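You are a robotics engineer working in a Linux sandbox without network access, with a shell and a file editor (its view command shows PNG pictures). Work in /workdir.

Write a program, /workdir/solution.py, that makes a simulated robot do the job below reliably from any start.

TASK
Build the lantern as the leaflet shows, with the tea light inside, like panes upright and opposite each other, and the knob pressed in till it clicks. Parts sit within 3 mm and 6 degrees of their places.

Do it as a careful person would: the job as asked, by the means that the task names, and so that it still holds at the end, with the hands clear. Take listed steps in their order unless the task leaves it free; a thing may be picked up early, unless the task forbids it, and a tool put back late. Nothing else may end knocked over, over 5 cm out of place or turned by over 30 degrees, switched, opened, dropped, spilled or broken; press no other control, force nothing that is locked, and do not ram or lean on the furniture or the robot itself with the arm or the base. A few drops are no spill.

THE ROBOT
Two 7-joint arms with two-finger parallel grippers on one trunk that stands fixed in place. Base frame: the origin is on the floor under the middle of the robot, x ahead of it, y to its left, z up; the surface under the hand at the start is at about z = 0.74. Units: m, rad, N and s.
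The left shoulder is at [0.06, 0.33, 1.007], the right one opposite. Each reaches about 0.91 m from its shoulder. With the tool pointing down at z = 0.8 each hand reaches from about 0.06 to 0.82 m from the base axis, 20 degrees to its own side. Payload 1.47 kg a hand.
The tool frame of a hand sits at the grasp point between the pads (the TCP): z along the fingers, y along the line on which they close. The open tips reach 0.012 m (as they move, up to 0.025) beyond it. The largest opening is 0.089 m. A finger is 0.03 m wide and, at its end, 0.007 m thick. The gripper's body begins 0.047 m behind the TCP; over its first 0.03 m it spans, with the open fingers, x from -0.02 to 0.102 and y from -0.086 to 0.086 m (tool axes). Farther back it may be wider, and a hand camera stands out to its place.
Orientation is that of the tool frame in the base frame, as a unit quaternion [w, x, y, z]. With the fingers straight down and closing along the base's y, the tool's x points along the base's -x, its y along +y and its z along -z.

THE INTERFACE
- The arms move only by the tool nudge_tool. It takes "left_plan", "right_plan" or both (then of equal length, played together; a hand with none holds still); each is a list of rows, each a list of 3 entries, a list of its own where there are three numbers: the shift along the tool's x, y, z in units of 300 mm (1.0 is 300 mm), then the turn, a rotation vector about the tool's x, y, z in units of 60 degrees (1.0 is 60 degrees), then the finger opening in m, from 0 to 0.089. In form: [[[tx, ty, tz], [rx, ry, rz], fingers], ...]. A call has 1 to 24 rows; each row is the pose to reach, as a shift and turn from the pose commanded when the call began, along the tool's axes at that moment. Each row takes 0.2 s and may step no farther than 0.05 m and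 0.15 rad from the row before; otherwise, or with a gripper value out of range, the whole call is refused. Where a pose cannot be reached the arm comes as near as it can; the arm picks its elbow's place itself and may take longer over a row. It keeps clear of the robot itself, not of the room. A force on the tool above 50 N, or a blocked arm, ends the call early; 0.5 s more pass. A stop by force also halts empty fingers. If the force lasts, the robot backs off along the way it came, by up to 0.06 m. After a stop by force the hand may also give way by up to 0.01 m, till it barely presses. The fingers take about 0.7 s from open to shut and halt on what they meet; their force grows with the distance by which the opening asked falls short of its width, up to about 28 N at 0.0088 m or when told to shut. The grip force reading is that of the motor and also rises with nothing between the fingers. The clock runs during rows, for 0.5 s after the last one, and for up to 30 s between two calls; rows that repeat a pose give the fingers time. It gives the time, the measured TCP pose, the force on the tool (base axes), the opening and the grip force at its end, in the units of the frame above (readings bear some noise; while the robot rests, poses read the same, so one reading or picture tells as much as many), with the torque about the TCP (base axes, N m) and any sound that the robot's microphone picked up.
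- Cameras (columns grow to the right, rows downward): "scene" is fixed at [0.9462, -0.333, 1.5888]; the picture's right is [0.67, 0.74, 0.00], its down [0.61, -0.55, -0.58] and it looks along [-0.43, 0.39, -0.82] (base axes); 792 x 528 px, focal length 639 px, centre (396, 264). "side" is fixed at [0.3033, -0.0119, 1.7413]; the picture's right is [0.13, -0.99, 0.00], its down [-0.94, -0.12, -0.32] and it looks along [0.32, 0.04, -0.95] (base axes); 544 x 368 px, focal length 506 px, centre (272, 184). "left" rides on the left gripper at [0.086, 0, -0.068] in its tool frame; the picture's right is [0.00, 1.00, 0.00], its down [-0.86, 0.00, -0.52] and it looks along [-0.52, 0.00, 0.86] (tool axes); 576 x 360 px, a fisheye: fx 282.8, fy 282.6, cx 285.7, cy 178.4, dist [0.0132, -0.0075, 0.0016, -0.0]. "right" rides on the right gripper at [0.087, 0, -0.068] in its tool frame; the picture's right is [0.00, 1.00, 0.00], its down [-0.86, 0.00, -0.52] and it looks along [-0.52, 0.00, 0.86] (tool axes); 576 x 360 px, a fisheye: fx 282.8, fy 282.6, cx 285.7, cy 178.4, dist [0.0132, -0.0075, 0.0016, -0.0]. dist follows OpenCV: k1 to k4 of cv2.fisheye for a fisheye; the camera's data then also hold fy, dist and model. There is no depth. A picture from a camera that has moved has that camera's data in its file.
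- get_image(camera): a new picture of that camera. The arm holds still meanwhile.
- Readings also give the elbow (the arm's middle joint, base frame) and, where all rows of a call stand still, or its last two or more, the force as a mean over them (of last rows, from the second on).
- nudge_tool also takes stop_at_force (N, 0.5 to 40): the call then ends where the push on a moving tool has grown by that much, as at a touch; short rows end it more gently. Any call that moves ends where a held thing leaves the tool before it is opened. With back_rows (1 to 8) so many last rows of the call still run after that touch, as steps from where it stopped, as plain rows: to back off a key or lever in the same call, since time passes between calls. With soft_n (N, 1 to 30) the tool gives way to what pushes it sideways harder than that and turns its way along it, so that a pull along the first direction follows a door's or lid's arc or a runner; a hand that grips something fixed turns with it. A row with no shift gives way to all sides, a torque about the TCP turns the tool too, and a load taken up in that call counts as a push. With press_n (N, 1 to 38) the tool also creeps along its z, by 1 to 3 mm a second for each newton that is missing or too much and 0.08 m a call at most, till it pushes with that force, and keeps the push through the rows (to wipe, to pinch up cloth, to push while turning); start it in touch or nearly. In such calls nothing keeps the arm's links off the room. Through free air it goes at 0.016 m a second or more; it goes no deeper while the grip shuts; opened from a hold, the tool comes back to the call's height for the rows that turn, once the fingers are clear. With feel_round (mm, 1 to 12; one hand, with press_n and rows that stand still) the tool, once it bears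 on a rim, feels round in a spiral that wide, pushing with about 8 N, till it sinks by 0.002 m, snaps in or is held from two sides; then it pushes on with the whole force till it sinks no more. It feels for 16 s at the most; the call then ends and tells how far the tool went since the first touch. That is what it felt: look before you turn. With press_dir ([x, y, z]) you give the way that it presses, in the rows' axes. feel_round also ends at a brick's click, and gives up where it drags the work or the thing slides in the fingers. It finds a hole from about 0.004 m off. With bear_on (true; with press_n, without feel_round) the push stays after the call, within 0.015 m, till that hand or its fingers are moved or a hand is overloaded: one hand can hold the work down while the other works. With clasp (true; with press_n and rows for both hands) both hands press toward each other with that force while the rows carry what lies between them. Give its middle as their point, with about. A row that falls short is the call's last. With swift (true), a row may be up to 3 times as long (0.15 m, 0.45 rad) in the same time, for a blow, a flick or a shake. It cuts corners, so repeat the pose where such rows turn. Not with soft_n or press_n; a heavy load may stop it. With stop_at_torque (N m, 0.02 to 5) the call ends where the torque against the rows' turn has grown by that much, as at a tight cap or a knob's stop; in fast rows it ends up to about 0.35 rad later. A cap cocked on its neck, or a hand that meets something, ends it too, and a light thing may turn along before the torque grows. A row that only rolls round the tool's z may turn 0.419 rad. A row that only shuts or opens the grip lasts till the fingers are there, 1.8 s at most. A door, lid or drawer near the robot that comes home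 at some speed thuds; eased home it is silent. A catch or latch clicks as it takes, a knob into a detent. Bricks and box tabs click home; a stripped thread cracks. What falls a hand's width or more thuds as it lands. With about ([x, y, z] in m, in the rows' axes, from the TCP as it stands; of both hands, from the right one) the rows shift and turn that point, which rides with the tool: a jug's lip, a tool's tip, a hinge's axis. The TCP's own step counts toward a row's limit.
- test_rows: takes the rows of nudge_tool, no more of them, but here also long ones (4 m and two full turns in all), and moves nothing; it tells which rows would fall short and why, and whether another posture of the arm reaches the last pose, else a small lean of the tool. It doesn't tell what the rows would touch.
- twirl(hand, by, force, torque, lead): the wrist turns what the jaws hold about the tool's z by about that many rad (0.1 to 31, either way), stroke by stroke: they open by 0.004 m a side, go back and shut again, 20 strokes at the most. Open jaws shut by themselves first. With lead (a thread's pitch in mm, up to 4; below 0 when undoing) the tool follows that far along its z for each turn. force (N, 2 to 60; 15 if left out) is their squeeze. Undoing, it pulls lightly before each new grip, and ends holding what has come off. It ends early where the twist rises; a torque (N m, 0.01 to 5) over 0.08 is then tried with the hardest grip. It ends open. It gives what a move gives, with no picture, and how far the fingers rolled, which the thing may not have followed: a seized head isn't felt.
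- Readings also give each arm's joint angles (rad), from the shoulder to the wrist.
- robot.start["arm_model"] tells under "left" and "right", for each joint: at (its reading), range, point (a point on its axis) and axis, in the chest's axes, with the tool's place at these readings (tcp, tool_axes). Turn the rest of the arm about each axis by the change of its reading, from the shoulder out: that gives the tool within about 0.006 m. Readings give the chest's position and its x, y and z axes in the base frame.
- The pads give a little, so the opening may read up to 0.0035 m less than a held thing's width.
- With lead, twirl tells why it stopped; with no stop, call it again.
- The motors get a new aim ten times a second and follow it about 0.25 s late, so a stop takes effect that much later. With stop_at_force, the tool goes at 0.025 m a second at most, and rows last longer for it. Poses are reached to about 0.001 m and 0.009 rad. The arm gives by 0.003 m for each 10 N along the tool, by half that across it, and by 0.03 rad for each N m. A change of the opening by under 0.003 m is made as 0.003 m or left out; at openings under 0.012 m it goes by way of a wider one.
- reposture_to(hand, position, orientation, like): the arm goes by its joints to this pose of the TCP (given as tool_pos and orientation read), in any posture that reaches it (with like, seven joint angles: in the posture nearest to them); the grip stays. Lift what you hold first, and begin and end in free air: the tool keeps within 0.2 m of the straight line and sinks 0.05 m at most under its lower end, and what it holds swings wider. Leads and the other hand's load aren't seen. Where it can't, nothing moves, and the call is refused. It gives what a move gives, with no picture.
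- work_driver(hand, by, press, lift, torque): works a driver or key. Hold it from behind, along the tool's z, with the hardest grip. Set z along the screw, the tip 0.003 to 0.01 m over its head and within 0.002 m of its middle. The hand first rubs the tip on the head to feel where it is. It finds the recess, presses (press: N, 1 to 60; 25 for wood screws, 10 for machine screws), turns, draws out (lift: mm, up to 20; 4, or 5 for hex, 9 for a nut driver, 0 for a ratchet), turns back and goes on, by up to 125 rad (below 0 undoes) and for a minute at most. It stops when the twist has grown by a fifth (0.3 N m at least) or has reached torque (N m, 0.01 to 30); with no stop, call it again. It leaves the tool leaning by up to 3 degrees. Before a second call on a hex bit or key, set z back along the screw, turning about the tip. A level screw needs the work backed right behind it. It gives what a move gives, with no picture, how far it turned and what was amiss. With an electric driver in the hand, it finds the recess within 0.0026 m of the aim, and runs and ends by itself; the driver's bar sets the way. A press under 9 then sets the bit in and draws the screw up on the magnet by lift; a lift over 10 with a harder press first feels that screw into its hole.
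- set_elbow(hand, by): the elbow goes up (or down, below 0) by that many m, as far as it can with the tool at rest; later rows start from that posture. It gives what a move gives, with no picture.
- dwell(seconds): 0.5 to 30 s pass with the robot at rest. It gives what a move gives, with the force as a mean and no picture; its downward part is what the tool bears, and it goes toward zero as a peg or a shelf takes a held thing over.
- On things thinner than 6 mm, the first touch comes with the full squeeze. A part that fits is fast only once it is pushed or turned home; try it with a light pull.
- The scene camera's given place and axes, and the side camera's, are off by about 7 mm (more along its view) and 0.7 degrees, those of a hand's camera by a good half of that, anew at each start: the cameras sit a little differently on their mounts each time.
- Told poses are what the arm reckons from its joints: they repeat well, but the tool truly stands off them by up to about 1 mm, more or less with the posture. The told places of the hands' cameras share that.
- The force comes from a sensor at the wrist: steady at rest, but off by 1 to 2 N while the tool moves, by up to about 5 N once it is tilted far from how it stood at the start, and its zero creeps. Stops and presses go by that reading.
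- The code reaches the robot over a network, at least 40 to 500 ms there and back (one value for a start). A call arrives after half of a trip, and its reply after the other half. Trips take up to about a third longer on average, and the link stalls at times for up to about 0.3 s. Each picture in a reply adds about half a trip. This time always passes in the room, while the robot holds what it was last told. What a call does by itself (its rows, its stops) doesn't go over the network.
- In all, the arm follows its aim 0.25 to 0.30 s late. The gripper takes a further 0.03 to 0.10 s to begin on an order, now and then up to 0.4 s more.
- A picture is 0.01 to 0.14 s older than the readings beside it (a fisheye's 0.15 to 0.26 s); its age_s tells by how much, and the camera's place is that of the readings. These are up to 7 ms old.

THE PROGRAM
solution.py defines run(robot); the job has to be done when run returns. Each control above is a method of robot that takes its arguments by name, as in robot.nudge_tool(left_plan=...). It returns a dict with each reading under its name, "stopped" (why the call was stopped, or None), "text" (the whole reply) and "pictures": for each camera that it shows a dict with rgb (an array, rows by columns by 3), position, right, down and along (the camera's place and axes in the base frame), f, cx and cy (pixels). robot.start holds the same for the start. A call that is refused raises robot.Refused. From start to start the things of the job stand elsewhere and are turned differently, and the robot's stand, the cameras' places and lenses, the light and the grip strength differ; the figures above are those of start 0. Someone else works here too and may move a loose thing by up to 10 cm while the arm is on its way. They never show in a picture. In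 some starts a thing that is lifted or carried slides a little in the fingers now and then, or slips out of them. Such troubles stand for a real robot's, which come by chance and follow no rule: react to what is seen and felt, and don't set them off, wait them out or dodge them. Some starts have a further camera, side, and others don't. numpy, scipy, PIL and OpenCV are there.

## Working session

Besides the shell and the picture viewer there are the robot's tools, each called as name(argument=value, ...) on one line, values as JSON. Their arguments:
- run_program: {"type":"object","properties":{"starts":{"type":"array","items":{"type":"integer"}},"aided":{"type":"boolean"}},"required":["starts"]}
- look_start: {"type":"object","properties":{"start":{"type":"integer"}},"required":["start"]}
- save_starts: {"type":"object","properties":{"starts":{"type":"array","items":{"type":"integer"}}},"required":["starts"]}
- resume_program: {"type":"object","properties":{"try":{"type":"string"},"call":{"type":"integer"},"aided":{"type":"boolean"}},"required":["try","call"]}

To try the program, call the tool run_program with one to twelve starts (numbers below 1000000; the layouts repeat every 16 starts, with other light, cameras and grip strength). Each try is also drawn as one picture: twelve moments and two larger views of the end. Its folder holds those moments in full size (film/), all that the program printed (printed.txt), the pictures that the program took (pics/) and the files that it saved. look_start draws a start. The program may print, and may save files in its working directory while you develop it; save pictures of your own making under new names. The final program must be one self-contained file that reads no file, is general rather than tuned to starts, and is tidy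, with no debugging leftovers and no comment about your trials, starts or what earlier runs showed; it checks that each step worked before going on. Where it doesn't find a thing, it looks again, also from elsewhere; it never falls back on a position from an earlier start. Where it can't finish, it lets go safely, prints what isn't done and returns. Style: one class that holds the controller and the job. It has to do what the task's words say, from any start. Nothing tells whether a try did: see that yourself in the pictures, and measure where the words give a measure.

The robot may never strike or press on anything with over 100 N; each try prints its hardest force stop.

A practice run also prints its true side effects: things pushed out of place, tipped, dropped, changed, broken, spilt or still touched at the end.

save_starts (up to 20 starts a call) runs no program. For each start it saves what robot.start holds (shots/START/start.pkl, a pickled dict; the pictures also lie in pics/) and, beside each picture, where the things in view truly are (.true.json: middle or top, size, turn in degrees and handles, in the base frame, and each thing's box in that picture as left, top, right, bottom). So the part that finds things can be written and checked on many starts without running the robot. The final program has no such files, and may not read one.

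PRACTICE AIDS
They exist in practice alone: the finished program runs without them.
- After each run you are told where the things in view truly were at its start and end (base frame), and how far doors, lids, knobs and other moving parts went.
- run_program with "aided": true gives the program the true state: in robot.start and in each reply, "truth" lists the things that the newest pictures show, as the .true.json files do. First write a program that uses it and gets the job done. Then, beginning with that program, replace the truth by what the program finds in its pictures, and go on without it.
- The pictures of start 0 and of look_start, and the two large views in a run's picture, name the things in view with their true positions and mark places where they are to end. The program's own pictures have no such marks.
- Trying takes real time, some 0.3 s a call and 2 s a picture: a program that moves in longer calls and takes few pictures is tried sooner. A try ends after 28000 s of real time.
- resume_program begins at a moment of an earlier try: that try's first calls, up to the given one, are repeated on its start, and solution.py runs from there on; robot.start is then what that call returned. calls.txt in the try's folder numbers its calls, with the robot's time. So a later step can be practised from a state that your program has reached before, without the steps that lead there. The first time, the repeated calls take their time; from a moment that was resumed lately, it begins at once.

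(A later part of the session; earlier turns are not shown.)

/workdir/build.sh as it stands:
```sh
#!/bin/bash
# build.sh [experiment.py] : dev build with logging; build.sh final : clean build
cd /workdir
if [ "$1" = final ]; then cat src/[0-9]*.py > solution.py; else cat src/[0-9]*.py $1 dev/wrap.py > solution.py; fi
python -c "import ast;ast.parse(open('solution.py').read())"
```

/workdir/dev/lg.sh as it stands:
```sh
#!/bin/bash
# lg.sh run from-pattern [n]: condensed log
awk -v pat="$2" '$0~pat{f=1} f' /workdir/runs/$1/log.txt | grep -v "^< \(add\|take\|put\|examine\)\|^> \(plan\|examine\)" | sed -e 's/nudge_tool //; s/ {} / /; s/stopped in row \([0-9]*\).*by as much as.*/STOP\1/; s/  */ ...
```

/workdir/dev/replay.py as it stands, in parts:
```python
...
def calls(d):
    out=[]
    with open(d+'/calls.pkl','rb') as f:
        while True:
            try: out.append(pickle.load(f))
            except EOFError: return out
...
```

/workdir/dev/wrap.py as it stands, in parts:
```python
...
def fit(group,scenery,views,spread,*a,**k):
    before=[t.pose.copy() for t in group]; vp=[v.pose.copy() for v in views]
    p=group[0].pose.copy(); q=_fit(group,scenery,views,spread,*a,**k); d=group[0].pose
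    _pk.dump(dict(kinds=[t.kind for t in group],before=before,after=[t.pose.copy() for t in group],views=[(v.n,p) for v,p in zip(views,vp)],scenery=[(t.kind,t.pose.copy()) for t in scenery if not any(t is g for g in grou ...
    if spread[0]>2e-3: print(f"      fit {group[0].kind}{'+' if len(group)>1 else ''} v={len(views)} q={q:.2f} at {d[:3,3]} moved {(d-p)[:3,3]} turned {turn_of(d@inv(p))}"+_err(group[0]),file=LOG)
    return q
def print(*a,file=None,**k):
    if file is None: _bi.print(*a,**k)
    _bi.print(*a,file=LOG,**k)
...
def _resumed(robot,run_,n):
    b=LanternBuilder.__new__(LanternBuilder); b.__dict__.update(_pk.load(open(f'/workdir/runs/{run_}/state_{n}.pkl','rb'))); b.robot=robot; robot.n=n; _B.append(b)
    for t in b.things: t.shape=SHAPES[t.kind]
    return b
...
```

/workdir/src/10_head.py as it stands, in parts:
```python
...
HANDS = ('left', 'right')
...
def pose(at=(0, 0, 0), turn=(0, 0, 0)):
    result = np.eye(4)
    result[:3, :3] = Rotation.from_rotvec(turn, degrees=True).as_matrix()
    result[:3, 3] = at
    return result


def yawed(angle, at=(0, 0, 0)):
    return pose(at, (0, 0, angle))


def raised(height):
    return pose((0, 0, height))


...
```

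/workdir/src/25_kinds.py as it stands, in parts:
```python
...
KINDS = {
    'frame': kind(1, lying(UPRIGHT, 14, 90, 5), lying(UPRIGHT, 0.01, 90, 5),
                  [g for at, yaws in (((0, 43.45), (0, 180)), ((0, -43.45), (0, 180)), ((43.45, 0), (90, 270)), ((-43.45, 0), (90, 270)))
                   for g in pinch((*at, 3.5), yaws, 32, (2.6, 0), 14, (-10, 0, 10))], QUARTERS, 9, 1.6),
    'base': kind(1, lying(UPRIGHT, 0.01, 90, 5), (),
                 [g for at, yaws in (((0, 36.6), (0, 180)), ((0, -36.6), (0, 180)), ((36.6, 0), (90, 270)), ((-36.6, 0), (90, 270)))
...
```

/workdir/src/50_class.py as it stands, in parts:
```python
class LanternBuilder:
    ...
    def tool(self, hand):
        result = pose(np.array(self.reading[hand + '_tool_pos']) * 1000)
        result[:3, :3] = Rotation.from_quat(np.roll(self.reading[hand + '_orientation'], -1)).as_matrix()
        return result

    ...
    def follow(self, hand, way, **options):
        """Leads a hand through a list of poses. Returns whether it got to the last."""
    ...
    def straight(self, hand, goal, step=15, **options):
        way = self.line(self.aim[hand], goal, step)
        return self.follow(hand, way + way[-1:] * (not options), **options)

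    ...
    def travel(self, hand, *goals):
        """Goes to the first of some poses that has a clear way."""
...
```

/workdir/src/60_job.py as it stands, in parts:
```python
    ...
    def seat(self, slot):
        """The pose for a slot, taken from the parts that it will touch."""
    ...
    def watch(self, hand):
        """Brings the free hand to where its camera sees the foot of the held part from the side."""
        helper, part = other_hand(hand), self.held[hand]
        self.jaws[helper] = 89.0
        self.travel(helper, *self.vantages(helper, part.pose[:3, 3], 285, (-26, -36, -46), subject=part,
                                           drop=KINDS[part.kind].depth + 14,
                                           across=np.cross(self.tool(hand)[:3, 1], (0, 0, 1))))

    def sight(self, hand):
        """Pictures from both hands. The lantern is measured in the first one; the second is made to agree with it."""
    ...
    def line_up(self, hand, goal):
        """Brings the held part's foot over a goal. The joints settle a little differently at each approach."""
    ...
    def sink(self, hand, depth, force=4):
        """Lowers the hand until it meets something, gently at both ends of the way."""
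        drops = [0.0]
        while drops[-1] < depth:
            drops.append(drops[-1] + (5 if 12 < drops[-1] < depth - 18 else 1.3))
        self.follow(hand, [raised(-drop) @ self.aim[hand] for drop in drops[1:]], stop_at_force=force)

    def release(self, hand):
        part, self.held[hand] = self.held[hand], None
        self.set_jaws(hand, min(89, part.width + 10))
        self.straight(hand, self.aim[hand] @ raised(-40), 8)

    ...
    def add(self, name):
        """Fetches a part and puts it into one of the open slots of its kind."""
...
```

View /workdir/view/a.png

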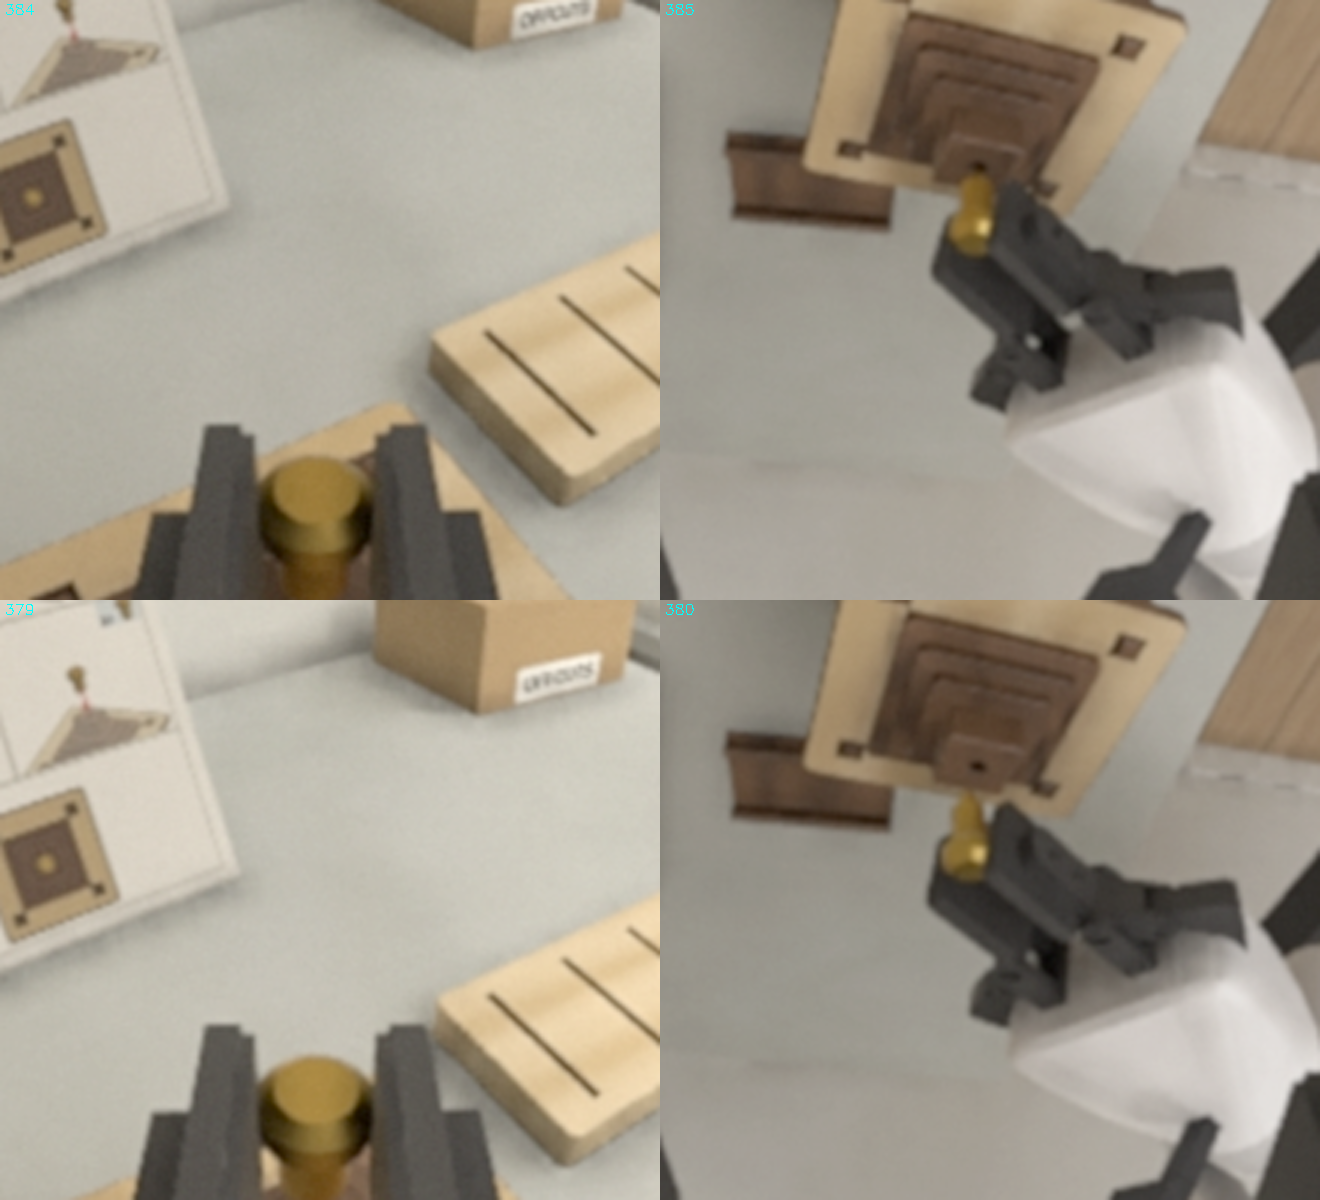

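```bash
cd /workdir && cat > dev/t8.py <<'E'
from replay import *
for run,n0 in (('017_start37',379),('017_start48',348)):
    C=calls('runs/'+run); out=[]
    for n,(name,kw,r) in enumerate(C):
        if n<n0 or isinstance(r,str): continue
        if name!='get_image': last=r
        if name=='get_image' and kw['camera']=='right':
            T={t['name']:t for t in r['truth']}
            if 'brass knob' in T: k=np.array(T['brass knob']['centre'])*1000; rf=np.array(T['lantern roof']['centre'])*1000; p=np.array(last['left_tool_pos'])*1000; out.append((n,k-rf,k-p,T['brass knob']['tilt']))
        elif kw.get('stop_at_force') and out:
            p=np.array(r['left_tool_pos'])*1000; print(out[-1][0],'knob-roof',out[-1][1],'at stop',p+out[-1][2]-rf,'tilt',out[-1][3],r['left_wrist_force'],r['stopped'][:150] if n<n0+6 else '')
        if n>n0+130: break
    print(T['brass knob'],T['lantern roof'])
E
python dev/t8.py
```

```text
Traceback (most recent call last):
  File "/workdir/dev/t8.py", line 9, in <module>
    if 'brass knob' in T: k=np.array(T['brass knob']['centre'])*1000; rf=np.array(T['lantern roof']['centre'])*1000; p=np.array(last['left_tool_pos'])*1000; out.append((n,k-rf,k-p,T['brass knob']['tilt']))
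                                                                                                                                ^^^^
NameError: name 'last' is not defined. Did you mean: 'cast'?
```

```bash
cd /workdir && sed -i 's/if n<n0 or/if n<n0-2 or/' dev/t8.py && python dev/t8.py
```

```text
380 knob-roof [ 2. -3. 51.] at stop [ 0.5 -1.1 36.1] tilt 4 [-0.5, 0.8, -1.4] stopped in row 7 (left hand): the force on the tool changed by as much as was asked; the commanded pose now lies on the row's line, as far along as th
385 knob-roof [ 0. -1. 39.] at stop [ 1.  -0.1 34.7] tilt 1 [-0.5, 0.5, -1.1] 
392 knob-roof [ 0.  0. 38.] at stop [-0.2 -0.8 33.5] tilt 0 [-0.9, 0.5, -1.4] 
398 knob-roof [ 0.  0. 39.] at stop [ 0.   0.9 33.7] tilt 1 [-0.4, 0.3, -1.0] 
408 knob-roof [ 0.  0. 39.] at stop [ 0.   0.4 34.4] tilt 1 [-1.5, 0.5, -1.2] 
415 knob-roof [ 1.  0. 39.] at stop [ 2.  -1.5 34.9] tilt 3 [-1.4, 0.6, -1.1] 
421 knob-roof [ 1.  0. 39.] at stop [-1.   0.5 33.4] tilt 2 [-0.8, 0.5, -1.3] 
429 knob-roof [-1.  1. 39.] at stop [ 2.   0.5 35. ] tilt 3 [-1.2, 0.9, -1.1] 
434 knob-roof [ 1.  0. 39.] at stop [-0.6  2.5 34.6] tilt 3 [-0.6, 0.8, -1.8] 
441 knob-roof [ 2.  3. 39.] at stop [ 0.6 -1.1 35.2] tilt 3 [-0.6, 0.7, -1.6] 
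449 knob-roof [-1.  0. 48.] at stop [-1.  -0.7 34.2] tilt 2 [-0.7, 0.9, -0.6] 
458 knob-roof [ 0.  0. 40.] at stop [ 0.8 -0.4 34.8] tilt 1 [-0.7, 0.7, -1.2] 
463 knob-roof [ 1.  0. 38.] at stop [ 0.5 -0.6 34.4] tilt 1 [-0.9, 1.1, -0.7] 
469 knob-roof [ 0.  0. 38.] at stop [ 1.3  1.1 34.1] tilt 1 [-1.1, 0.3, -0.8] 
475 knob-roof [ 1.  0. 38.] at stop [ 1.   0.7 33.4] tilt 1 [-1.1, 1.1, -1.1] 
484 knob-roof [ 0.  0. 38.] at stop [ 1.8 -0.8 34.5] tilt 2 [-0.5, 0.8, -1.1] 
490 knob-roof [ 1.  0. 38.] at stop [-1.   0.2 33.3] tilt 1 [-0.8, 0.7, -1.0] 
495 knob-roof [ 0.  1. 38.] at stop [ 1.7  0.9 34.2] tilt 2 [-0.9, 0.7, -0.8] 
502 knob-roof [ 0.  1. 39.] at stop [ 0.   1.5 34.7] tilt 2 [-1.2, 0.9, -1.5] 
{'name': 'brass knob', 'centre': [0.519, 0.032, 0.919], 'size': [0.018, 0.018, 0.03], 'yaw': 154.0, 'tilt': 3, 'foot_top_z': [0.903, 0.934]} {'name': 'lantern roof', 'centre': [0.519, 0.031, 0.88], 'size': [0.072, 0.072, 0.04], 'yaw': 173.0, 'tilt': 0, 'foot_top_z': [0.859, 0.9]}
349 knob-roof [-1.  1. 47.] at stop [ 1.2  0.1 32.6] tilt 2 [-0.8, 0.7, 0.4] stopped in row 8 (left hand): the force on the tool changed by as much as was asked; the commanded pose now lies on the row's line, as far along as th
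354 knob-roof [ 0.  0. 33.] at stop [-0.9 -1.8 28.4] tilt 2 [-0.5, 0.5, 0.6] 
362 knob-roof [ 0.  0. 33.] at stop [-30.4 -45.6  40.3] tilt 1 [-0.3, 0.2, 0.6] 
{'name': 'brass knob', 'centre': [0.595, 0.036, 0.913], 'size': [0.018, 0.018, 0.03], 'yaw': 72.0, 'tilt': 1, 'foot_top_z': [0.897, 0.928]} {'name': 'lantern roof', 'centre': [0.595, 0.036, 0.88], 'size': [0.072, 0.072, 0.04], 'yaw': 102.0, 'tilt': 0, 'foot_top_z': [0.859, 0.9]}
```

```bash
cd /workdir && ls runs/017_start37/state_* | tr '\n' ' '; sed -n 360,366p runs/017_start37/calls.txt | cut -c1-150; cat > dev/exp_knob.py <<'E'

def run(robot):
    b=_resumed(robot,'017_start37',362)
    b.add('knob'); hand=next(h for h in HANDS if b.held[h]); slot,turn=b.errand; part=b.held[hand]; spec=KINDS['knob']
    b.travel(hand, raised(spec.depth + 14) @ b.seat(slot)[0] @ yawed(turn) @ inv(part.grip))
    b.watch(hand)
    def see():
        views = b.sight(hand)
        for bearer in b.seat(slot)[1]:
            fit([bearer], b.things, views, (0.5, 0.5, 0.1, 0.3, 0.3, 1), (3, 2), axes=bearer.pose)
        fit([part], b.things, views, (2, 0.4, 5, 0.4, 1.5, 0.4), (10, 5, 2, 2), axes=b.tool(hand))
        part.grip = inv(b.tool(hand)) @ part.pose
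        print('rel',(inv(b.slots[-2].part.pose)@part.pose)[:3,3])
    see()
    goal = b.seat(slot)[0] @ yawed(turn)
    b.line_up(hand, pose((1.5,-1.2,0)) @ raised(spec.depth + 3) @ goal)
    b.sink(hand,9,3)
    b.follow(hand,[b.aim[hand]]*4,press_n=30,press_dir=(-b.aim[hand][2,:3]).tolist(),feel_round=3)
    print(b.reading['text'][:700])
    see()
    b.release(hand)
    b.sight(hand)
E
./build.sh dev/exp_knob.py
```

```text
runs/017_start37/state_129.pkl runs/017_start37/state_175.pkl runs/017_start37/state_201.pkl runs/017_start37/state_231.pkl runs/017_start37/state_259.pkl runs/017_start37/state_286.pkl runs/017_start37/state_311.pkl runs/017_start37/state_335.pkl runs/017_start37/state_362.pkl runs/017_start37/state_46.pkl runs/017_start37/state_74.pkl runs/017_start37/state_98.pkl runs/017_start37/state_end.pkl 360 808.5 s nudge_tool
361 808.7 s get_image
362 809.0 s get_image
363 814.8 s nudge_tool
364 820.6 s nudge_tool
365 820.7 s get_image
366 827.1 s nudge_tool
```

resume_program(try="017_start37", call=362, aided=true)

```text
start 37: the program ran to its end; ended at 894 s after 31 calls; force stops 0; side effects: none; picture: runs/018_start37/film.png
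truly, at the start (base frame, m): lantern base middle [0.52, 0.033, 0.747], turned -7.0 degrees; grooved post middle [0.759, 0.376, 0.808], turned 81.0 degrees; grooved post middle [0.75, 0.325, 0.808], turned 171.0 degrees; grooved post middle [0.742, 0.274, 0.808], turned 81.0 degrees; grooved post middle [0.734, 0.223, 0.808], turned 171.0 degrees; battery tea light middle [0.475, 0.181, 0.76], turned -84.0 degrees; red star pane middle [0.605, -0.161, 0.797], turned -6.0 degrees; green tree pane middle [0.595, -0.26, 0.797], turned -6.0 degrees; red star pane middle [0.6, -0.211, 0.797], turned -6.0 degrees; green tree pane middle [0.59, -0.31, 0.797], turned -6.0 degrees; top frame middle [0.593, 0.239, 0.757], turned -89.0 degrees; lantern roof middle [0.681, -0.023, 0.76], turned -178.0 degrees; brass knob middle [0.658, 0.064, 0.747], turned -128.0 degrees; pane block middle [0.598, -0.234, 0.751], turned -96.0 degrees; frame rest middle [0.593, 0.239, 0.747], turned -89.0 degrees; post block middle [0.742, 0.274, 0.748], turned -99.0 degrees
truly, at the end (base frame, m): lantern base middle [0.518, 0.032, 0.747], turned -7.0 degrees; grooved post middle [0.472, -0.004, 0.806], turned -6.0 degrees; grooved post middle [0.482, 0.079, 0.806], turned -97.0 degrees; grooved post middle [0.555, -0.015, 0.806], turned 84.0 degrees; grooved post middle [0.566, 0.069, 0.806], turned 173.0 degrees; battery tea light middle [0.519, 0.033, 0.765], turned -114.0 degrees; red star pane middle [0.56, 0.028, 0.806], turned 83.0 degrees; green tree pane middle [0.525, 0.074, 0.806], turned -7.0 degrees; red star pane middle [0.477, 0.038, 0.806], turned 82.0 degrees; green tree pane middle [0.514, -0.01, 0.806], turned -7.0 degrees; top frame middle [0.519, 0.033, 0.862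], turned -97.0 degrees; lantern roof middle [0.52, 0.032, 0.88], turned 173.0 degrees; brass knob middle [0.603, -0.01, 0.747], turned -148.0 degrees; frame rest middle [0.593, 0.239, 0.747], turned -89.0 degrees; pane block middle [0.598, -0.234, 0.751], turned -96.0 degrees; post block middle [0.742, 0.274, 0.748], turned -99.0 degrees
rel [-1.62 -3.38 54.99]
t: 887.5
left_tool_pos: [0.5058, 0.0449, 0.9264]
left_orientation: [0.202, 0.749, -0.246, 0.582]
left_wrist_force: [-2.5, 0.5, 5.8]
left_mean force: [-0.89, 0.59, 5.84]
left_wrist_torque: [-0.26, -0.29, -0.03]
left_width: 0.018
left_gripper_force: 27.9
left_joint angles: [0.436, 0.445, 0.056, 2.632, -0.162, -1.258, 0.003]
left_elbow: [0.2161, 0.2541, 1.2489]
right_tool_pos: [0.5436, -0.1041, 1.0556]
right_orientation: [-0.198, 0.728, -0.612, -0.236]
right_wrist_force: [-0.1, -0.2, 0.0]
right_mean force: [-0.06, -0.27, 0.23]
right_wrist_torque: [0.02, -0.02, 0.0]
right_width: 0.0887
right_gripper_force: 0.1
right_joint angles: [0.674, 0.154, -0.534, 1.731, 0.723, 1.367, 1.356]
right_elbow: [0
rel [-0.78 -0.21 38.58]
real 150 cpu 9
```

```bash
cd /workdir && dev/lg.sh 018_start37 "take..'left" 70 330 | sed -n '9,40p'
```

```text
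#374 t=845.6 left n=3 p=[663.2 73.3 768.1] w=18.0 F=[0.3, -1.3, -0.1] 
#375 t=847.7 left n=7 p=[663.7 72.9 798.] w=18.0 F=[0.1, -0.8, -0.7] 
#376 t=854.2 left n=24 p=[505.4 50.4 942.4] w=18.0 F=[-0.8, 0.7, -1.9] 
#377 t=855.5 left n=3 p=[504.4 44.9 942.1] w=18.0 F=[-0.6, 0.9, -1.7] 
#378 t=859.9 right n=17 p=[543.7 -104. 1055.5] w=88.7 F=[0.0, -0.2, 0.2] 
#379 pic left
#380 pic right
 fit base+ v=1 q=0.81 at [515.54 34.91 739.26] moved [-3.21 1.82 -0.74] turned [-0.01 0.03 -0.] ERR [-2.46 2.91 -0.71] yaw -0.4 tilt 0.0/0
 fit base+ v=1 q=0.79 at [518.67 33.06 738.35] moved [3.14 -1.86 -0.92] turned [-0.04 0.01 -0.] ERR [0.68 1.06 -1.63] yaw -0.4 tilt 0.1/0
 fit roof v=2 q=0.90 at [516.63 34.92 866.07] moved [0.21 0.02 0.11] turned [-0.26 -0.25 0.21] ERR [-3.38 1.93 0.09] yaw 0.4 tilt 0.1/0
 fit knob v=2 q=0.72 at [519.76 32.95 921.06] moved [0.64 -0.29 1.78] turned [-2.14 -4.35 0.03] ERR [-2.92 2.29 0.03] yaw -7.2 tilt 4.9/4
rel [-1.62 -3.38 54.99]
#381 t=862.7 left n=4 p=[503.5 45.5 929.2] w=18.0 F=[-0.5, 0.6, -1.8] 
#382 t=864.2 left n=4 p=[503.6 43.9 929.3] w=18.0 F=[-0.3, 0.3, -1.9] 
#383 t=865.7 left n=4 p=[504.7 44.5 929.4] w=18.0 F=[-0.4, 0.7, -1.6] 
#384 t=867.2 left n=4 p=[503.6 44.2 929.2] w=18.0 F=[-0.6, 1.1, -1.7] 
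#385 t=868.7 left n=4 p=[504. 44.7 929.] w=18.0 F=[-0.8, 0.4, -0.8] 
#386 t=870.2 left n=7 {'stop_at_force': 3} p=[503.8 44.9 927.7] w=18.0 F=[-0.9, 0.1, -1.7] STOP4
#387 t=887.5 left n=4 {'press_n': 30, 'press_dir': [-0.9671475369157467, -0.014626219935603868, 0.25379463258351204], 'feel_round': 3} p=[505.8 44.9 926.4] w=18.0 F=[-2.5, 0.5, 5.8] ['the left tool went since the first touch: [0.0019, 0.0003, -0.0008]']
t: 887.5
left_tool_pos: [0.5058, 0.0449, 0.9264]
left_orientation: [0.202, 0.749, -0.246, 0.582]
left_wrist_force: [-2.5, 0.5, 5.8]
left_mean force: [-0.89, 0.59, 5.84]
left_wrist_torque: [-0.26, -0.29, -0.03]
left_width: 0.018
left_gripper_force: 27.9
left_joint angles: [0.436, 0.445, 0.056, 2.632, -0.162, -1.258, 0.003]
left_elbow: [0.2161, 0.2541, 1.2489]
right_tool_pos: [0.5436, -0.1041, 1.0556]
right_orientation: [-0.198, 0.728, -0.612, -0.236]
right_wrist_force: [-0.1, -0.2, 0.0]
```

```bash
cd /workdir && python - <<'E'
p='dev/exp_knob.py'; s=open(p).read()
a=s.index("    goal = b.seat")
s=s[:a]+'''    for off in ((3,0,0),(0,0,0),(0,0,0)):
        goal = b.seat(slot)[0] @ yawed(turn)
        b.line_up(hand, pose(off) @ raised(spec.depth + 3) @ goal)
        b.sink(hand,9,3); top=b.aim[hand]
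        for f in (8,14,20,27,35):
            b.follow(hand,[b.aim[hand]]*5,press_n=f,press_dir=(-b.aim[hand][2,:3]).tolist())
            if 'snap' in b.reading['text']: break
        see()
        if part.pose[2,3]-b.slots[-2].part.pose[2,3]<37: break
        b.straight(hand, raised(6) @ top, 8)
        see()
    b.release(hand)
    b.sight(hand)
'''
open(p,'w').write(s)
E
./build.sh dev/exp_knob.py
```

```text
(no output)
```

resume_program(try="017_start37", call=362, aided=true)

```text
start 37: the program ran to its end; ended at 879 s after 31 calls; force stops 0; side effects: lantern roof is still touched; lantern post does not stay where it was left; lantern post does not stay where it was left; lantern roof does not stay where it was left; lantern pane does not stay where it was left; lantern post does not stay where it was left; picture: runs/019_start37/film.png
truly, at the start (base frame, m): lantern base middle [0.52, 0.033, 0.747], turned -7.0 degrees; grooved post middle [0.759, 0.376, 0.808], turned 81.0 degrees; grooved post middle [0.75, 0.325, 0.808], turned 171.0 degrees; grooved post middle [0.742, 0.274, 0.808], turned 81.0 degrees; grooved post middle [0.734, 0.223, 0.808], turned 171.0 degrees; battery tea light middle [0.475, 0.181, 0.76], turned -84.0 degrees; red star pane middle [0.605, -0.161, 0.797], turned -6.0 degrees; green tree pane middle [0.595, -0.26, 0.797], turned -6.0 degrees; red star pane middle [0.6, -0.211, 0.797], turned -6.0 degrees; green tree pane middle [0.59, -0.31, 0.797], turned -6.0 degrees; top frame middle [0.593, 0.239, 0.757], turned -89.0 degrees; lantern roof middle [0.681, -0.023, 0.76], turned -178.0 degrees; brass knob middle [0.658, 0.064, 0.747], turned -128.0 degrees; pane block middle [0.598,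 -0.234, 0.751], turned -96.0 degrees; frame rest middle [0.593, 0.239, 0.747], turned -89.0 degrees; post block middle [0.742, 0.274, 0.748], turned -99.0 degrees
truly, at the end (base frame, m): lantern base middle [0.518, 0.033, 0.747], turned -7.0 degrees; grooved post middle [0.458, 0.011, 0.814], turned -3.0 degrees; grooved post middle [0.468, 0.094, 0.807], turned -100.0 degrees; grooved post middle [0.544, -0.001, 0.811], turned 82.0 degrees; grooved post middle [0.551, 0.087, 0.816], turned 176.0 degrees; red star pane middle [0.548, 0.042, 0.81], turned 82.0 degrees; green tree pane middle [0.51, 0.09, 0.81], turned -2.0 degrees; green tree pane middle [0.502, 0.005, 0.811], turned -5.0 degrees; top frame middle [0.491, 0.063, 0.87], turned -96.0 degrees; lantern roof middle [0.489, 0.066, 0.887], turned 175.0 degrees; brass knob middle [0.698, -0.001, 0.747], turned 94.0 degrees; frame rest middle [0.593, 0.239, 0.747], turned -89.0 degrees; pane block middle [0.598, -0.234, 0.751], turned -96.0 degrees; post block middle [0.742, 0.274, 0.748], turned -99.0 degrees; leaflet middle [0.925, 0.071, 0.873], turned -92.0 degrees
rel [-2.46 -3.87 55.91]
rel [ -7.79 -14.86  30.73]
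CRASH RuntimeError('the lantern is not where it was seen') ['sight:1087']
```

```bash
cd /workdir && dev/lg.sh 019_start37 "^rel" 70 330 | sed -e "s/'press_dir': [^}]*//" | grep -v "pic \|fit base" | cut -c1-170
```

```text
rel [-2.46 -3.87 55.91]
#381 t=863.7 left n=4 p=[506.3 45.9 930.2] w=18.0 F=[-0.7, 0.7, -2.1] 
#382 t=865.2 left n=7 {'stop_at_force': 3} p=[506.2 45.7 929.6] w=18.0 F=[-0.7, 0.9, -1.0] STOP4
#383 t=866.9 left n=5 {'press_n': 8, } p=[507.5 45.3 929.2] w=18.0 F=[-2.0, 1.6, 8.0] 
#384 t=868.6 left n=5 {'press_n': 14, } p=[507.3 45.4 928.9] w=18.0 F=[-2.4, 1.9, 13.1] 
#385 t=870.3 left n=5 {'press_n': 20, } p=[509. 44. 927.6] w=18.0 F=[-0.5, 0.8, 19.0] 
#386 t=872.0 left n=5 {'press_n': 27, } p=[509.5 43.2 917.6] w=17.5 F=[2.7, -2.0, 14.8] 
#387 t=873.7 left n=5 {'press_n': 35, } p=[511.4 40.7 916.4] w=17.5 F=[2.9, -3.7, 33.1] 
 fit roof v=2 q=0.87 at [512.55 38.81 864.51] moved [-0.7 0.32 -0.19] turned [-0.38 0.07 0.24] ERR [-1.49 1.86 -1.46] yaw 0.7 tilt 0.3/0
 fit knob v=2 q=0.38 at [526.38 29.56 895.32] moved [0.68 0.46 0.22] turned [1.52 1.56 0.14] ERR [3.2 -1.33 -6.69] yaw -16.0 tilt 1.4/45
rel [-7.79 -14.86 30.73]
#390 t=876.5 left n=3 p=[510.1 38.8 915.8] w=28.0 F=[1.5, -6.4, 32.3] ['heard: thud']
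#391 t=878.4 left n=6 p=[480.8 65.7 923.3] w=28.5 F=[3.2, -2.1, 30.6] 
CRASH RuntimeError('the lantern is not where it was seen') ['sight:1087']
```

```bash
cd /workdir && grep "stop_at_force': 8" runs/017_start37/log.txt | awk -F'p=' '{print $2}' | tail -60 | awk '{printf "%s ", $3}' ; python - <<'E'
p='dev/exp_knob.py'; s=open(p).read()
a=s.index("    for off in")
s=s[:a]+'''    for off in ((4,0,0),(0,4,0),(1,0,0),(0,1,0),(-1,0,0),(0,-1,0),(0,0,0)):
        goal = b.seat(slot)[0] @ yawed(turn)
        b.line_up(hand, pose(off) @ raised(spec.depth + 3) @ goal)
        b.sink(hand,9,3); top=b.aim[hand]
        for f in (3,7,11) if any(off) else (3,7,11,15,19):
            b.follow(hand,[b.aim[hand]]*5,press_n=f,press_dir=(-b.aim[hand][2,:3]).tolist())
        b.follow(hand,[b.aim[hand]]*5,press_n=2,press_dir=(-b.aim[hand][2,:3]).tolist())
        see()
        if not any(off): break
        b.straight(hand, raised(5) @ b.aim[hand], 8)
        see()
    b.release(hand)
    b.sight(hand)
'''
open(p,'w').write(s)
E
./build.sh dev/exp_knob.py
```

```text
927.4] 927.6] 927.3] 927.3] 927.4] 928.1] 927.4] 928.8] 929. 928.5] 928.2] 928.6] 928.9] 928.8] 928.7] 929.1] 928.1] 928.9] 928.9] 929.1] 929. 929.2] 929.4] 929.9] 929.6] 930.2] 929.9] 930.1] 930.1] 929.7] 929.9] 930. 931.7] 930.2] 930.2] 930.7] 930.5] 931.1] 931.1] 931.2] 930.6] 930.2] 929.3] 929.7] 929.8] 930.3] 929.8] 929.7] 929.2] 929.7] 930.2] 930.2] 930.7] 930.9] 931.3] 931.7] 930.6] 931.4] 931.4] 931.6] 
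```

resume_program(try="017_start37", call=362, aided=true)

```text
start 37: the program ran to its end; ended at 976 s after 110 calls; force stops 0; side effects: none; picture: runs/020_start37/film.png
truly, at the start (base frame, m): lantern base middle [0.52, 0.033, 0.747], turned -7.0 degrees; grooved post middle [0.759, 0.376, 0.808], turned 81.0 degrees; grooved post middle [0.75, 0.325, 0.808], turned 171.0 degrees; grooved post middle [0.742, 0.274, 0.808], turned 81.0 degrees; grooved post middle [0.734, 0.223, 0.808], turned 171.0 degrees; battery tea light middle [0.475, 0.181, 0.76], turned -84.0 degrees; red star pane middle [0.605, -0.161, 0.797], turned -6.0 degrees; green tree pane middle [0.595, -0.26, 0.797], turned -6.0 degrees; red star pane middle [0.6, -0.211, 0.797], turned -6.0 degrees; green tree pane middle [0.59, -0.31, 0.797], turned -6.0 degrees; top frame middle [0.593, 0.239, 0.757], turned -89.0 degrees; lantern roof middle [0.681, -0.023, 0.76], turned -178.0 degrees; brass knob middle [0.658, 0.064, 0.747], turned -128.0 degrees; pane block middle [0.598, -0.234, 0.751], turned -96.0 degrees; frame rest middle [0.593, 0.239, 0.747], turned -89.0 degrees; post block middle [0.742, 0.274, 0.748], turned -99.0 degrees
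truly, at the end (base frame, m): lantern base middle [0.519, 0.032, 0.747], turned -7.0 degrees; grooved post middle [0.472, -0.004, 0.806], turned -7.0 degrees; grooved post middle [0.483, 0.079, 0.806], turned -98.0 degrees; grooved post middle [0.556, -0.015, 0.806], turned 83.0 degrees; grooved post middle [0.566, 0.069, 0.806], turned 173.0 degrees; green tree pane middle [0.524, 0.073, 0.806], turned -7.0 degrees; red star pane middle [0.478, 0.038, 0.806], turned 83.0 degrees; green tree pane middle [0.513, -0.009, 0.806], turned -8.0 degrees; top frame middle [0.52, 0.032, 0.862], turned -98.0 degrees; lantern roof middle [0.52, 0.032, 0.88], turned 172.0 degrees; brass knob middle [0.521, 0.031, 0.912], turned 151.0 degrees; frame rest middle [0.593, 0.239, 0.747], turned -89.0 degrees; pane block middle [0.598, -0.234, 0.751], turned -96.0 degrees; post block middle [0.742, 0.274, 0.748], turned -99.0 degrees
rel [-2.79 -3.5  54.22]
rel [ 0.84 -4.52 39.64]
rel [ 1.11 -2.93 42.43]
rel [ 3.33 -0.28 39.24]
rel [ 3.68  0.38 42.81]
rel [ 0.06 -0.73 38.46]
rel [ 0.48 -0.63 41.04]
rel [ 0.32 -0.27 38.28]
rel [-0.05 -0.81 40.04]
rel [ 0.56  0.08 38.06]
rel [ 0.01 -0.64 40.27]
rel [-0.41 -0.46 38.1 ]
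rel [-0.26 -0.79 40.32]
rel [-0.66 -1.04 36.75]
real 391 cpu 18
```

```bash
cd /workdir && dev/lg.sh 020_start37 "^rel" 200 330 | sed -e "s/'press_dir': [^}]*//; s/.*\(fit [a-z]*\).*\(q=[0-9.]*\).*ERR/\1 \2 ERR/; s/^#[0-9]* t=[0-9.]* left//; s/w=1[0-9.]*//" | grep -v "pic \|fit base\| n=[24] p=" | cut -c1-120
```

```text
rel [-2.79 -3.5 54.22]
 n=7 {'stop_at_force': 3} p=[505.8 46.6 928.6]  F=[-0.3, 1.0, -1.6] STOP3
 n=5 {'press_n': 3, } p=[506.1 46.5 928.3]  F=[-1.2, 1.3, 4.0] 
 n=5 {'press_n': 7, } p=[506.1 46.3 928.2]  F=[-1.1, 1.9, 6.7] 
 n=5 {'press_n': 11, } p=[506.6 46.6 927.8]  F=[-1.4, 1.7, 10.6] 
 n=5 {'press_n': 2, } p=[506.8 46.4 928.3]  F=[-0.1, 1.2, 2.1] 
fit roof q=0.89 ERR [-2.83 1.94 -0.75] yaw 0.4 tilt 0.3/0
fit knob q=0.57 ERR [-2.25 1.34 -1.12] yaw -7.5 tilt 0.5/1
rel [0.84 -4.52 39.64]
fit roof q=0.91 ERR [-2.71 1.72 -0.35] yaw 0.1 tilt 0.4/0
fit knob q=0.69 ERR [-2.67 1.52 -0.95] yaw -7.7 tilt 1.1/1
rel [1.11 -2.93 42.43]
 n=3 p=[501.7 49.9 928.1]  F=[-0.3, 0.6, -1.7] 
 n=7 {'stop_at_force': 3} p=[502.5 50.5 928.1]  F=[-0.5, 0.4, -1.3] STOP3
 n=5 {'press_n': 3, } p=[502.8 50.4 927.9]  F=[-1.2, 1.1, 2.7] 
 n=5 {'press_n': 7, } p=[503.4 50.2 927.8]  F=[-2.1, 1.9, 6.8] 
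 n=5 {'press_n': 11, } p=[503.3 50.3 927.5]  F=[-2.4, 1.4, 11.1] 
 n=5 {'press_n': 2, } p=[502.9 50.2 927.8]  F=[-0.7, 0.1, 2.3] 
fit roof q=0.88 ERR [-2.83 2.16 -0.43] yaw -0.3 tilt 0.3/0
fit knob q=0.70 ERR [-1.96 1.53 -1.23] yaw -7.9 tilt 1.6/1
rel [3.33 -0.28 39.24]
fit roof q=0.93 ERR [-2.37 2.19 -0.37] yaw -0.5 tilt 0.5/0
fit knob q=0.69 ERR [-2.04 1.97 -1.61] yaw -7.7 tilt 2.4/2
rel [3.68 0.38 42.81]
 n=7 {'stop_at_force': 3} p=[503.7 47.1 926.9]  F=[-0.8, 0.4, -1.7] STOP4
 n=5 {'press_n': 3, } p=[504. 46.9 926.]  F=[-1.6, 1.1, 3.7] 
 n=5 {'press_n': 7, } p=[504. 47.1 925.6]  F=[-2.2, 1.0, 6.5] 
 n=5 {'press_n': 11, } p=[504. 46.9 925.1]  F=[-2.5, 1.9, 10.9] 
 n=5 {'press_n': 2, } p=[504. 46.9 925.5]  F=[-1.4, 0.9, 1.6] 
fit roof q=0.88 ERR [-3.02 2.01 -0.39] yaw -0.7 tilt 0.5/0
fit knob q=0.58 ERR [-2.4 2.14 -0.96] yaw -7.7 tilt 0.3/1
rel [0.06 -0.73 38.46]
fit roof q=0.90 ERR [-2.42 1.91 -0.32] yaw -0.6 tilt 0.4/0
fit knob q=0.63 ERR [-2.71 2.42 -1.3] yaw -8.0 tilt 0.6/1
rel [0.48 -0.63 41.04]
 n=7 {'stop_at_force': 3} p=[503.4 47.2 926.4]  F=[-0.9, 0.6, -1.6] STOP4
 n=5 {'press_n': 3, } p=[503.9 47.3 926.1]  F=[-1.6, 0.7, 3.0] 
 n=5 {'press_n': 7, } p=[503.9 47.4 925.6]  F=[-2.0, 0.6, 5.9] 
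 n=5 {'press_n': 11, } p=[504.3 47.2 924.9]  F=[-2.7, 0.8, 9.9] 
 n=5 {'press_n': 2, } p=[503.9 47.3 925.2]  F=[-1.3, 0.0, 1.2] 
fit roof q=0.88 ERR [-2.44 2.36 -0.49] yaw -0.2 tilt 0.4/0
fit knob q=0.53 ERR [-2.19 1.94 -1.23] yaw -7.5 tilt 0.8/2
rel [0.32 -0.27 38.28]
fit roof q=0.88 ERR [-2.72 2.65 -0.55] yaw -0.1 tilt 0.4/0
fit knob q=0.65 ERR [-1.91 1.77 -2.52] yaw -7.4 tilt 1.0/2
rel [-0.05 -0.81 40.04]
 n=7 {'stop_at_force': 3} p=[502.2 47.3 926.7]  F=[-0.4, 0.6, -2.1] STOP4
 n=5 {'press_n': 3, } p=[502.4 47.4 925.9]  F=[-0.8, 0.7, 3.4] 
 n=5 {'press_n': 7, } p=[502.7 47.2 925.3]  F=[-1.7, 1.4, 6.3] 
 n=5 {'press_n': 11, } p=[502.7 47.2 924.8]  F=[-2.1, 1.7, 10.2] 
 n=5 {'press_n': 2, } p=[502.6 47.4 925.2]  F=[-0.2, 0.2, 1.4] 
fit roof q=0.88 ERR [-2.68 2.38 -0.37] yaw -0.1 tilt 0.2/0
fit knob q=0.51 ERR [-2.82 2.04 -1.34] yaw -6.9 tilt 0.6/3
rel [0.56 0.08 38.06]
fit roof q=0.91 ERR [-2.63 1.52 -0.53] yaw 0.0 tilt 0.2/0
fit knob q=0.61 ERR [-2.32 1.78 -1.29] yaw -7.0 tilt 2.4/2
rel [0.01 -0.64 40.27]
 n=7 {'stop_at_force': 3} p=[503.1 46.2 927.6]  F=[-0.7, 0.5, -1.8] STOP4
 n=5 {'press_n': 3, } p=[503.1 46.2 926.8]  F=[-1.2, 0.8, 2.0] 
 n=5 {'press_n': 7, } p=[503.2 46.4 926.4]  F=[-1.6, 0.4, 5.8] 
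 n=5 {'press_n': 11, } p=[503.3 46.2 925.7]  F=[-1.9, 1.5, 10.2] 
 n=5 {'press_n': 2, } p=[503.4 46.1 926.]  F=[-1.1, 0.6, 1.7] 
fit roof q=0.87 ERR [-2.18 2.09 -0.62] yaw -0.3 tilt 0.3/0
fit knob q=0.54 ERR [-1.93 1.8 -1.54] yaw -7.3 tilt 1.0/1
rel [-0.41 -0.46 38.1]
fit roof q=0.93 ERR [-2.13 1.77 -0.5] yaw -0.1 tilt 0.4/0
fit knob q=0.57 ERR [-1.69 1.76 -1.21] yaw -8.1 tilt 2.4/1
rel [-0.26 -0.79 40.32]
 n=7 {'stop_at_force': 3} p=[503.5 46.2 928.6]  F=[-0.2, 0.1, -1.0] STOP4
 n=5 {'press_n': 3, } p=[503.9 46. 928.2]  F=[-1.0, 0.9, 3.5] 
 n=5 {'press_n': 7, } p=[503.6 45.9 927.3]  F=[-0.3, 1.1, 5.9] 
 n=5 {'press_n': 11, } p=[503.5 46. 926.6]  F=[-1.3, 1.2, 10.5] 
 n=5 {'press_n': 15, } p=[504.3 45.3 926.]  F=[-1.8, 1.0, 14.4] 
 n=5 {'press_n': 19, } p=[505.2 44.7 923.8]  F=[-0.8, -0.1, 18.5] 
 n=5 {'press_n': 2, } p=[504.3 45.5 924.7]  F=[0.1, -0.1, 2.6] 
fit roof q=0.88 ERR [-2.17 2.47 -0.48] yaw -0.3 tilt 0.3/0
fit knob q=0.58 ERR [-2.57 2.13 -0.8] yaw -9.3 tilt 6.2/7
rel [-0.66 -1.04 36.75]
 n=3 p=[504.3 45.6 924.8] w=28.5 F=[-0.8, 0.7, -1.9] 
 n=7 p=[472.3 69.6 932.6] w=28.5 F=[-0.3, 1.0, -2.0] 
real 391 cpu 18
```

```bash
cd /workdir && cat > dev/t8.py <<'E'
from replay import *
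from collections import Counter
c=Counter()
for run in ('017_start37','017_start48'):
    for name,kw,r in calls('runs/'+run):
        if name=='get_image':
            for t in r['truth']:
                if t['name'] in('grooved post','lantern base','top frame','red star pane','post block','battery tea light'): c[(t['name'],tuple(t['size']),t['centre'][2],tuple(t.get('foot_top_z',())),t.get('tilt'))]+=1
for k,v in sorted(c.items(),key=str):
    if v>25: print(k,v)
E
python dev/t8.py; grep -l "slip\|left the tool\|leaves" runs/*/log.txt; grep -B3 -A1 "stopped" runs/016_start48/log.txt | tail -8 | cut -c1-300; python - <<'E'
import sys; sys.path.insert(0,'/workdir/dev')
from replay import *
C=calls('/workdir/runs/016_start48'); print(C[-1][2]['text'][:500]); print(len(C[-1][1]['left_plan']), C[-2][2]['t'],C[-1][2]['t'])
E
```

```text
('battery tea light', (0.038, 0.038, 0.041), 0.76, (0.74, 0.781), 0) 46
('battery tea light', (0.038, 0.038, 0.041), 0.765, (0.745, 0.786), 0) 287
('grooved post', (0.018, 0.018, 0.121), 0.806, (0.746, 0.867), 0) 917
('grooved post', (0.018, 0.018, 0.121), 0.807, (0.746, 0.867), 0) 70
('grooved post', (0.018, 0.018, 0.121), 0.808, (0.748, 0.869), 0) 347
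('lantern base', (0.12, 0.12, 0.014), 0.747, (0.74, 0.754), 0) 339
('post block', (0.256, 0.056, 0.016), 0.748, (0.74, 0.756), 0) 297
('red star pane', (0.073, 0.003, 0.104), 0.797, (0.745, 0.849), 2) 272
('red star pane', (0.073, 0.003, 0.104), 0.806, (0.754, 0.858), 0) 397
('top frame', (0.12, 0.12, 0.007), 0.757, (0.754, 0.761), 0) 185
('top frame', (0.12, 0.12, 0.007), 0.862, (0.859, 0.866), 0) 64
('top frame', (0.12, 0.12, 0.007), 0.863, (0.859, 0.866), 0) 86
runs/016_start48/log.txt
#55 t=134.6 nudge_tool left n=7 {} p=[479.6  21.9 802.4] w=36.7 F=[0.2, 0.1, -0.1]  
< take 0.2s 
> put ['left', 'tea light']
#56 t=136.4 nudge_tool left n=8 {} p=[594.4  36.5 801.5] w=0.0 F=[0.0, 0.1, 0.3] stopped in row 7 (left hand): the held thing left the tool; the commanded pose is now the  
CRASH RuntimeError('the tea light slipped out of the fingers') ['build:1190', 'add:1165', 'put:1112', 'travel:757', 'follow:678', 'note:667']
t: 136.4
left_tool_pos: [0.5944, 0.0365, 0.8015]
left_orientation: [-0.001, 0.808, 0.589, 0.003]
left_wrist_force: [0.0, 0.1, 0.3]
left_wrist_torque: [-0.02, -0.01, -0.01]
left_width: 0.0
left_gripper_force: 21.4
left_joint angles: [0.368, 0.665, 0.166, 1.604, -0.141, 0.885, 1.85]
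left_elbow: [0.2631, 0.2419, 1.2061]
right_tool_pos: [0.3687, -0.5393, 1.061]
right_orientation: [0.002, 0.865, -0.501, 0.0]
right_wrist_force: [0.3, 0.3, -0.2]
right_wrist_torque: [-0.05, 0.05, 0.0]
right_width: 0.088
8 134.6 136.4
```

```bash
cd /workdir && for r in 017_start37 017_start48; do echo == $r; awk '/> put/{p=1; printf "\n%s ", $0} /^< put/{p=0} /brass|put ..(left|right)., .knob/{if(k++>0)exit} p&&/fit/{ s=$0; sub(/ *fit /,"",s); sub(/ v=[0-9]/,"",s); sub(/ at .*ERR/,"",s); sub(/yaw.*/,"",s); gsub(/  */," ",s); gsub(/\[ /,"[",s); sub(/base\+ /,"B",s); sub(/q=/,"",s); if (s ~ /^B/) sub(/ \[.*/,"",s); if (s !~ /^post/ || last ~ /post/) printf "%s|", s } /> put/{last=$0}' runs/$r/log.txt | cut -c1-520 | head -14; done
```

```text
== 017_start37

> put ['left', 'tea light'] base 0.91 [-0.32 0.09 -0.07] |base 0.88 [0.4 -0.45 -0.04] |tea light 0.33 [-1.58 -0.16 1.21] |base 0.92 [-0.5 0.29 -0.17] |base 0.88 [0.4 -0.51 -0.06] |tea light 0.37 [2.58 0.67 -3.09] |base 0.95 [-0.49 -0.11 -0.36] |base 0.86 [0.31 -1. 0.22] |tea light 0.82 [-0.43 -0.04 -0.55] |
> put ['left', 'post'] B0.95|B0.89|post 0.80 [1.02 1.39 -0.39] |B0.95|B0.89|post 0.94 [1. 0.27 0.57] |
> put ['left', 'post'] B0.91|B0.90|post 0.77 [-0.32 0.72 -0.26] |B0.88|B0.91|post 0.87 [-0.33 1.08 -0.18] |
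> put ['left', 'post'] B0.91|B0.91|post 0.85 [-1.26 0.13 -1.97] |B0.92|B0.91|post 0.86 [-1.21 -0.35 -1.3 ] |B0.91|B0.92|post 0.86 [-0.94 -0.36 -1.09] |B0.92|B0.91|post 0.81 [-1.26 0.32 -0.98] |B0.94|B0.91|post 0.92 [-1.1 -0.12 -0.63] |
> put ['left', 'post'] B0.80|B0.86|post 0.77 [-0.82 -0.41 -1.6 ] |B0.83|B0.85|post 0.87 [-1.34 -0.12 -1.08] |
> put ['right', 'red pane'] B0.91|B0.87|red pane 0.84 [0.25 -0.58 0.14] |B0.78|B0.90|red pane 0.60 [-0.71 0.71 0.84] |
> put ['right', 'red pane'] B0.81|B0.86|red pane 0.79 [0.44 -0.05 0.34] |B0.66|B0.84|red pane 0.48 [0.6 0.37 -0.98] |
> put ['right', 'green pane'] B0.70|B0.77|green pane 0.85 [-0.4 -0.1 0.17] |B0.58|B0.60|green pane 0.56 [-0.95 0.48 -0.55] |
> put ['right', 'green pane'] B0.62|B0.63|green pane 0.82 [-0.21 0.96 0.98] |B0.47|B0.72|green pane 0.83 [-1.65 0.02 0.13] |
> put ['left', 'frame'] B0.94|B0.85|frame 0.69 [-0.53 1.52 -1.16] |B0.71|B0.84|frame 0.75 [-0.72 1.24 -0.77] |
> put ['right', 'roof'] B0.87|B0.74|frame 0.76 [0.25 0.95 1.16] |roof 0.78 [0.34 0.19 0.4 ] |B0.86|B0.77|roof 0.97 [-0.42 -0.1 1.16] |
> put ['left', 'knob'] B0.81|B0.77|roof 0.91 [-3.29 2.13 0.14] |knob 0.73 [-2.81 2.7 -0.24] |B0.89|B0.76|roof 0.88 [-2.33 1.67 -1.02] |knob 0.76 [-2.43 2.1 -1.28] |B0.86|B0.75|roof 0.82 [-2.04 1.36 -1.17] |knob 0.77 [-1.77 1.1 -0.81] |B0.88|B0.78|roof 0.88 [-2.44 2.13 -0.91] |knob 0.78 [-2.33 1.63 -0.73] |B0.89|B0.76|roof 0.85 [-1.77 1.73 -0.84] |knob 0.70 [-2.06 1.95 -1.03] |B0.87|B0.75|roof 0.80 [-1.78 1.6 -0.96] |knob 0.74 [-2.53 2.31 -1.91] |B0.89|B0.78|roof 0.84 [-1.72 1.03 -1.38] |knob 0.73 [-2.03 1.01 -1.53]
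> put ['left', 'knob'] 
== 017_start48

> put ['left', 'tea light'] base 0.92 [0.41 0.37 -0.18] |base 0.85 [-0.85 -1.65 0.1 ] |tea light 0.29 [0.43 -1.07 1.39] |base 0.98 [0.05 0.31 -0.11] |base 0.85 [-0.97 -1.64 0.07] |tea light 0.78 [-0.04 -0.46 -0.12] |
> put ['left', 'post'] B0.91|B0.88|post 0.84 [-0.55 0.43 -0.17] |B0.92|B0.90|post 0.85 [-0.56 0.93 0.51] |
> put ['left', 'post'] B0.95|B0.91|post 0.77 [-0.35 -0.73 0.39] |B0.95|B0.91|post 0.89 [-0.54 -0.31 1.34] |
> put ['left', 'post'] B0.85|B0.84|post 0.93 [-1.1 0.94 -0.36] |B0.90|B0.89|post 0.87 [-1.09 0.89 -0.17] |B0.91|B0.89|post 0.93 [-0.55 0.42 0.56] |
> put ['left', 'post'] B0.84|B0.92|post 0.81 [0.33 0.22 -0.71] |B0.84|B0.93|post 0.88 [0.66 0.46 0.08] |
> put ['right', 'red pane'] B0.94|B0.88|red pane 0.85 [-1.24 -0.31 -1.12] |B0.85|B0.84|red pane 0.64 [-1.28 -0.67 -1.73] |
> put ['right', 'red pane'] B0.86|B0.84|red pane 0.82 [-0.22 -0.28 -1.62] |B0.72|B0.74|red pane 0.61 [-3.4 -1.02 -1.16] |
> put ['right', 'green pane'] B0.76|B0.77|green pane 0.82 [-0.24 -0.24 1.02] |B0.64|B0.81|green pane 0.89 [0.41 -1.71 -0.35] |
> put ['right', 'green pane'] B0.54|B0.84|green pane 0.79 [-0.55 -0.29 0.09] |B0.52|B0.89|green pane 0.88 [0.13 -3.02 -0.54] |
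> put ['left', 'frame'] B0.67|B0.72|frame 0.76 [0.28 0.38 0.34] |B0.51|B0.74|frame 0.83 [0.13 0.39 -1. ] |
> put ['left', 'roof'] B0.74|B0.80|frame 0.81 [-1.31 0.4 -0.64] |roof 0.86 [-1.77 0.9 -0.72] |B0.74|B0.73|roof 0.97 [-0.89 1.18 -0.5 ] |
> put ['left', 'knob'] B0.66|B0.85|roof 0.79 [-0.45 -1.62 -1.21] |knob 0.39 [-1.57 -1.74 -0.35] |B0.49|B0.69|roof 0.33 [-0.77 -1.75 -5.36] |knob 0.30 [-0.11 -0.53 -1.43] |B0.75|B0.84|knob 0.75 [-1.24 -0.27 -1.51] |
```

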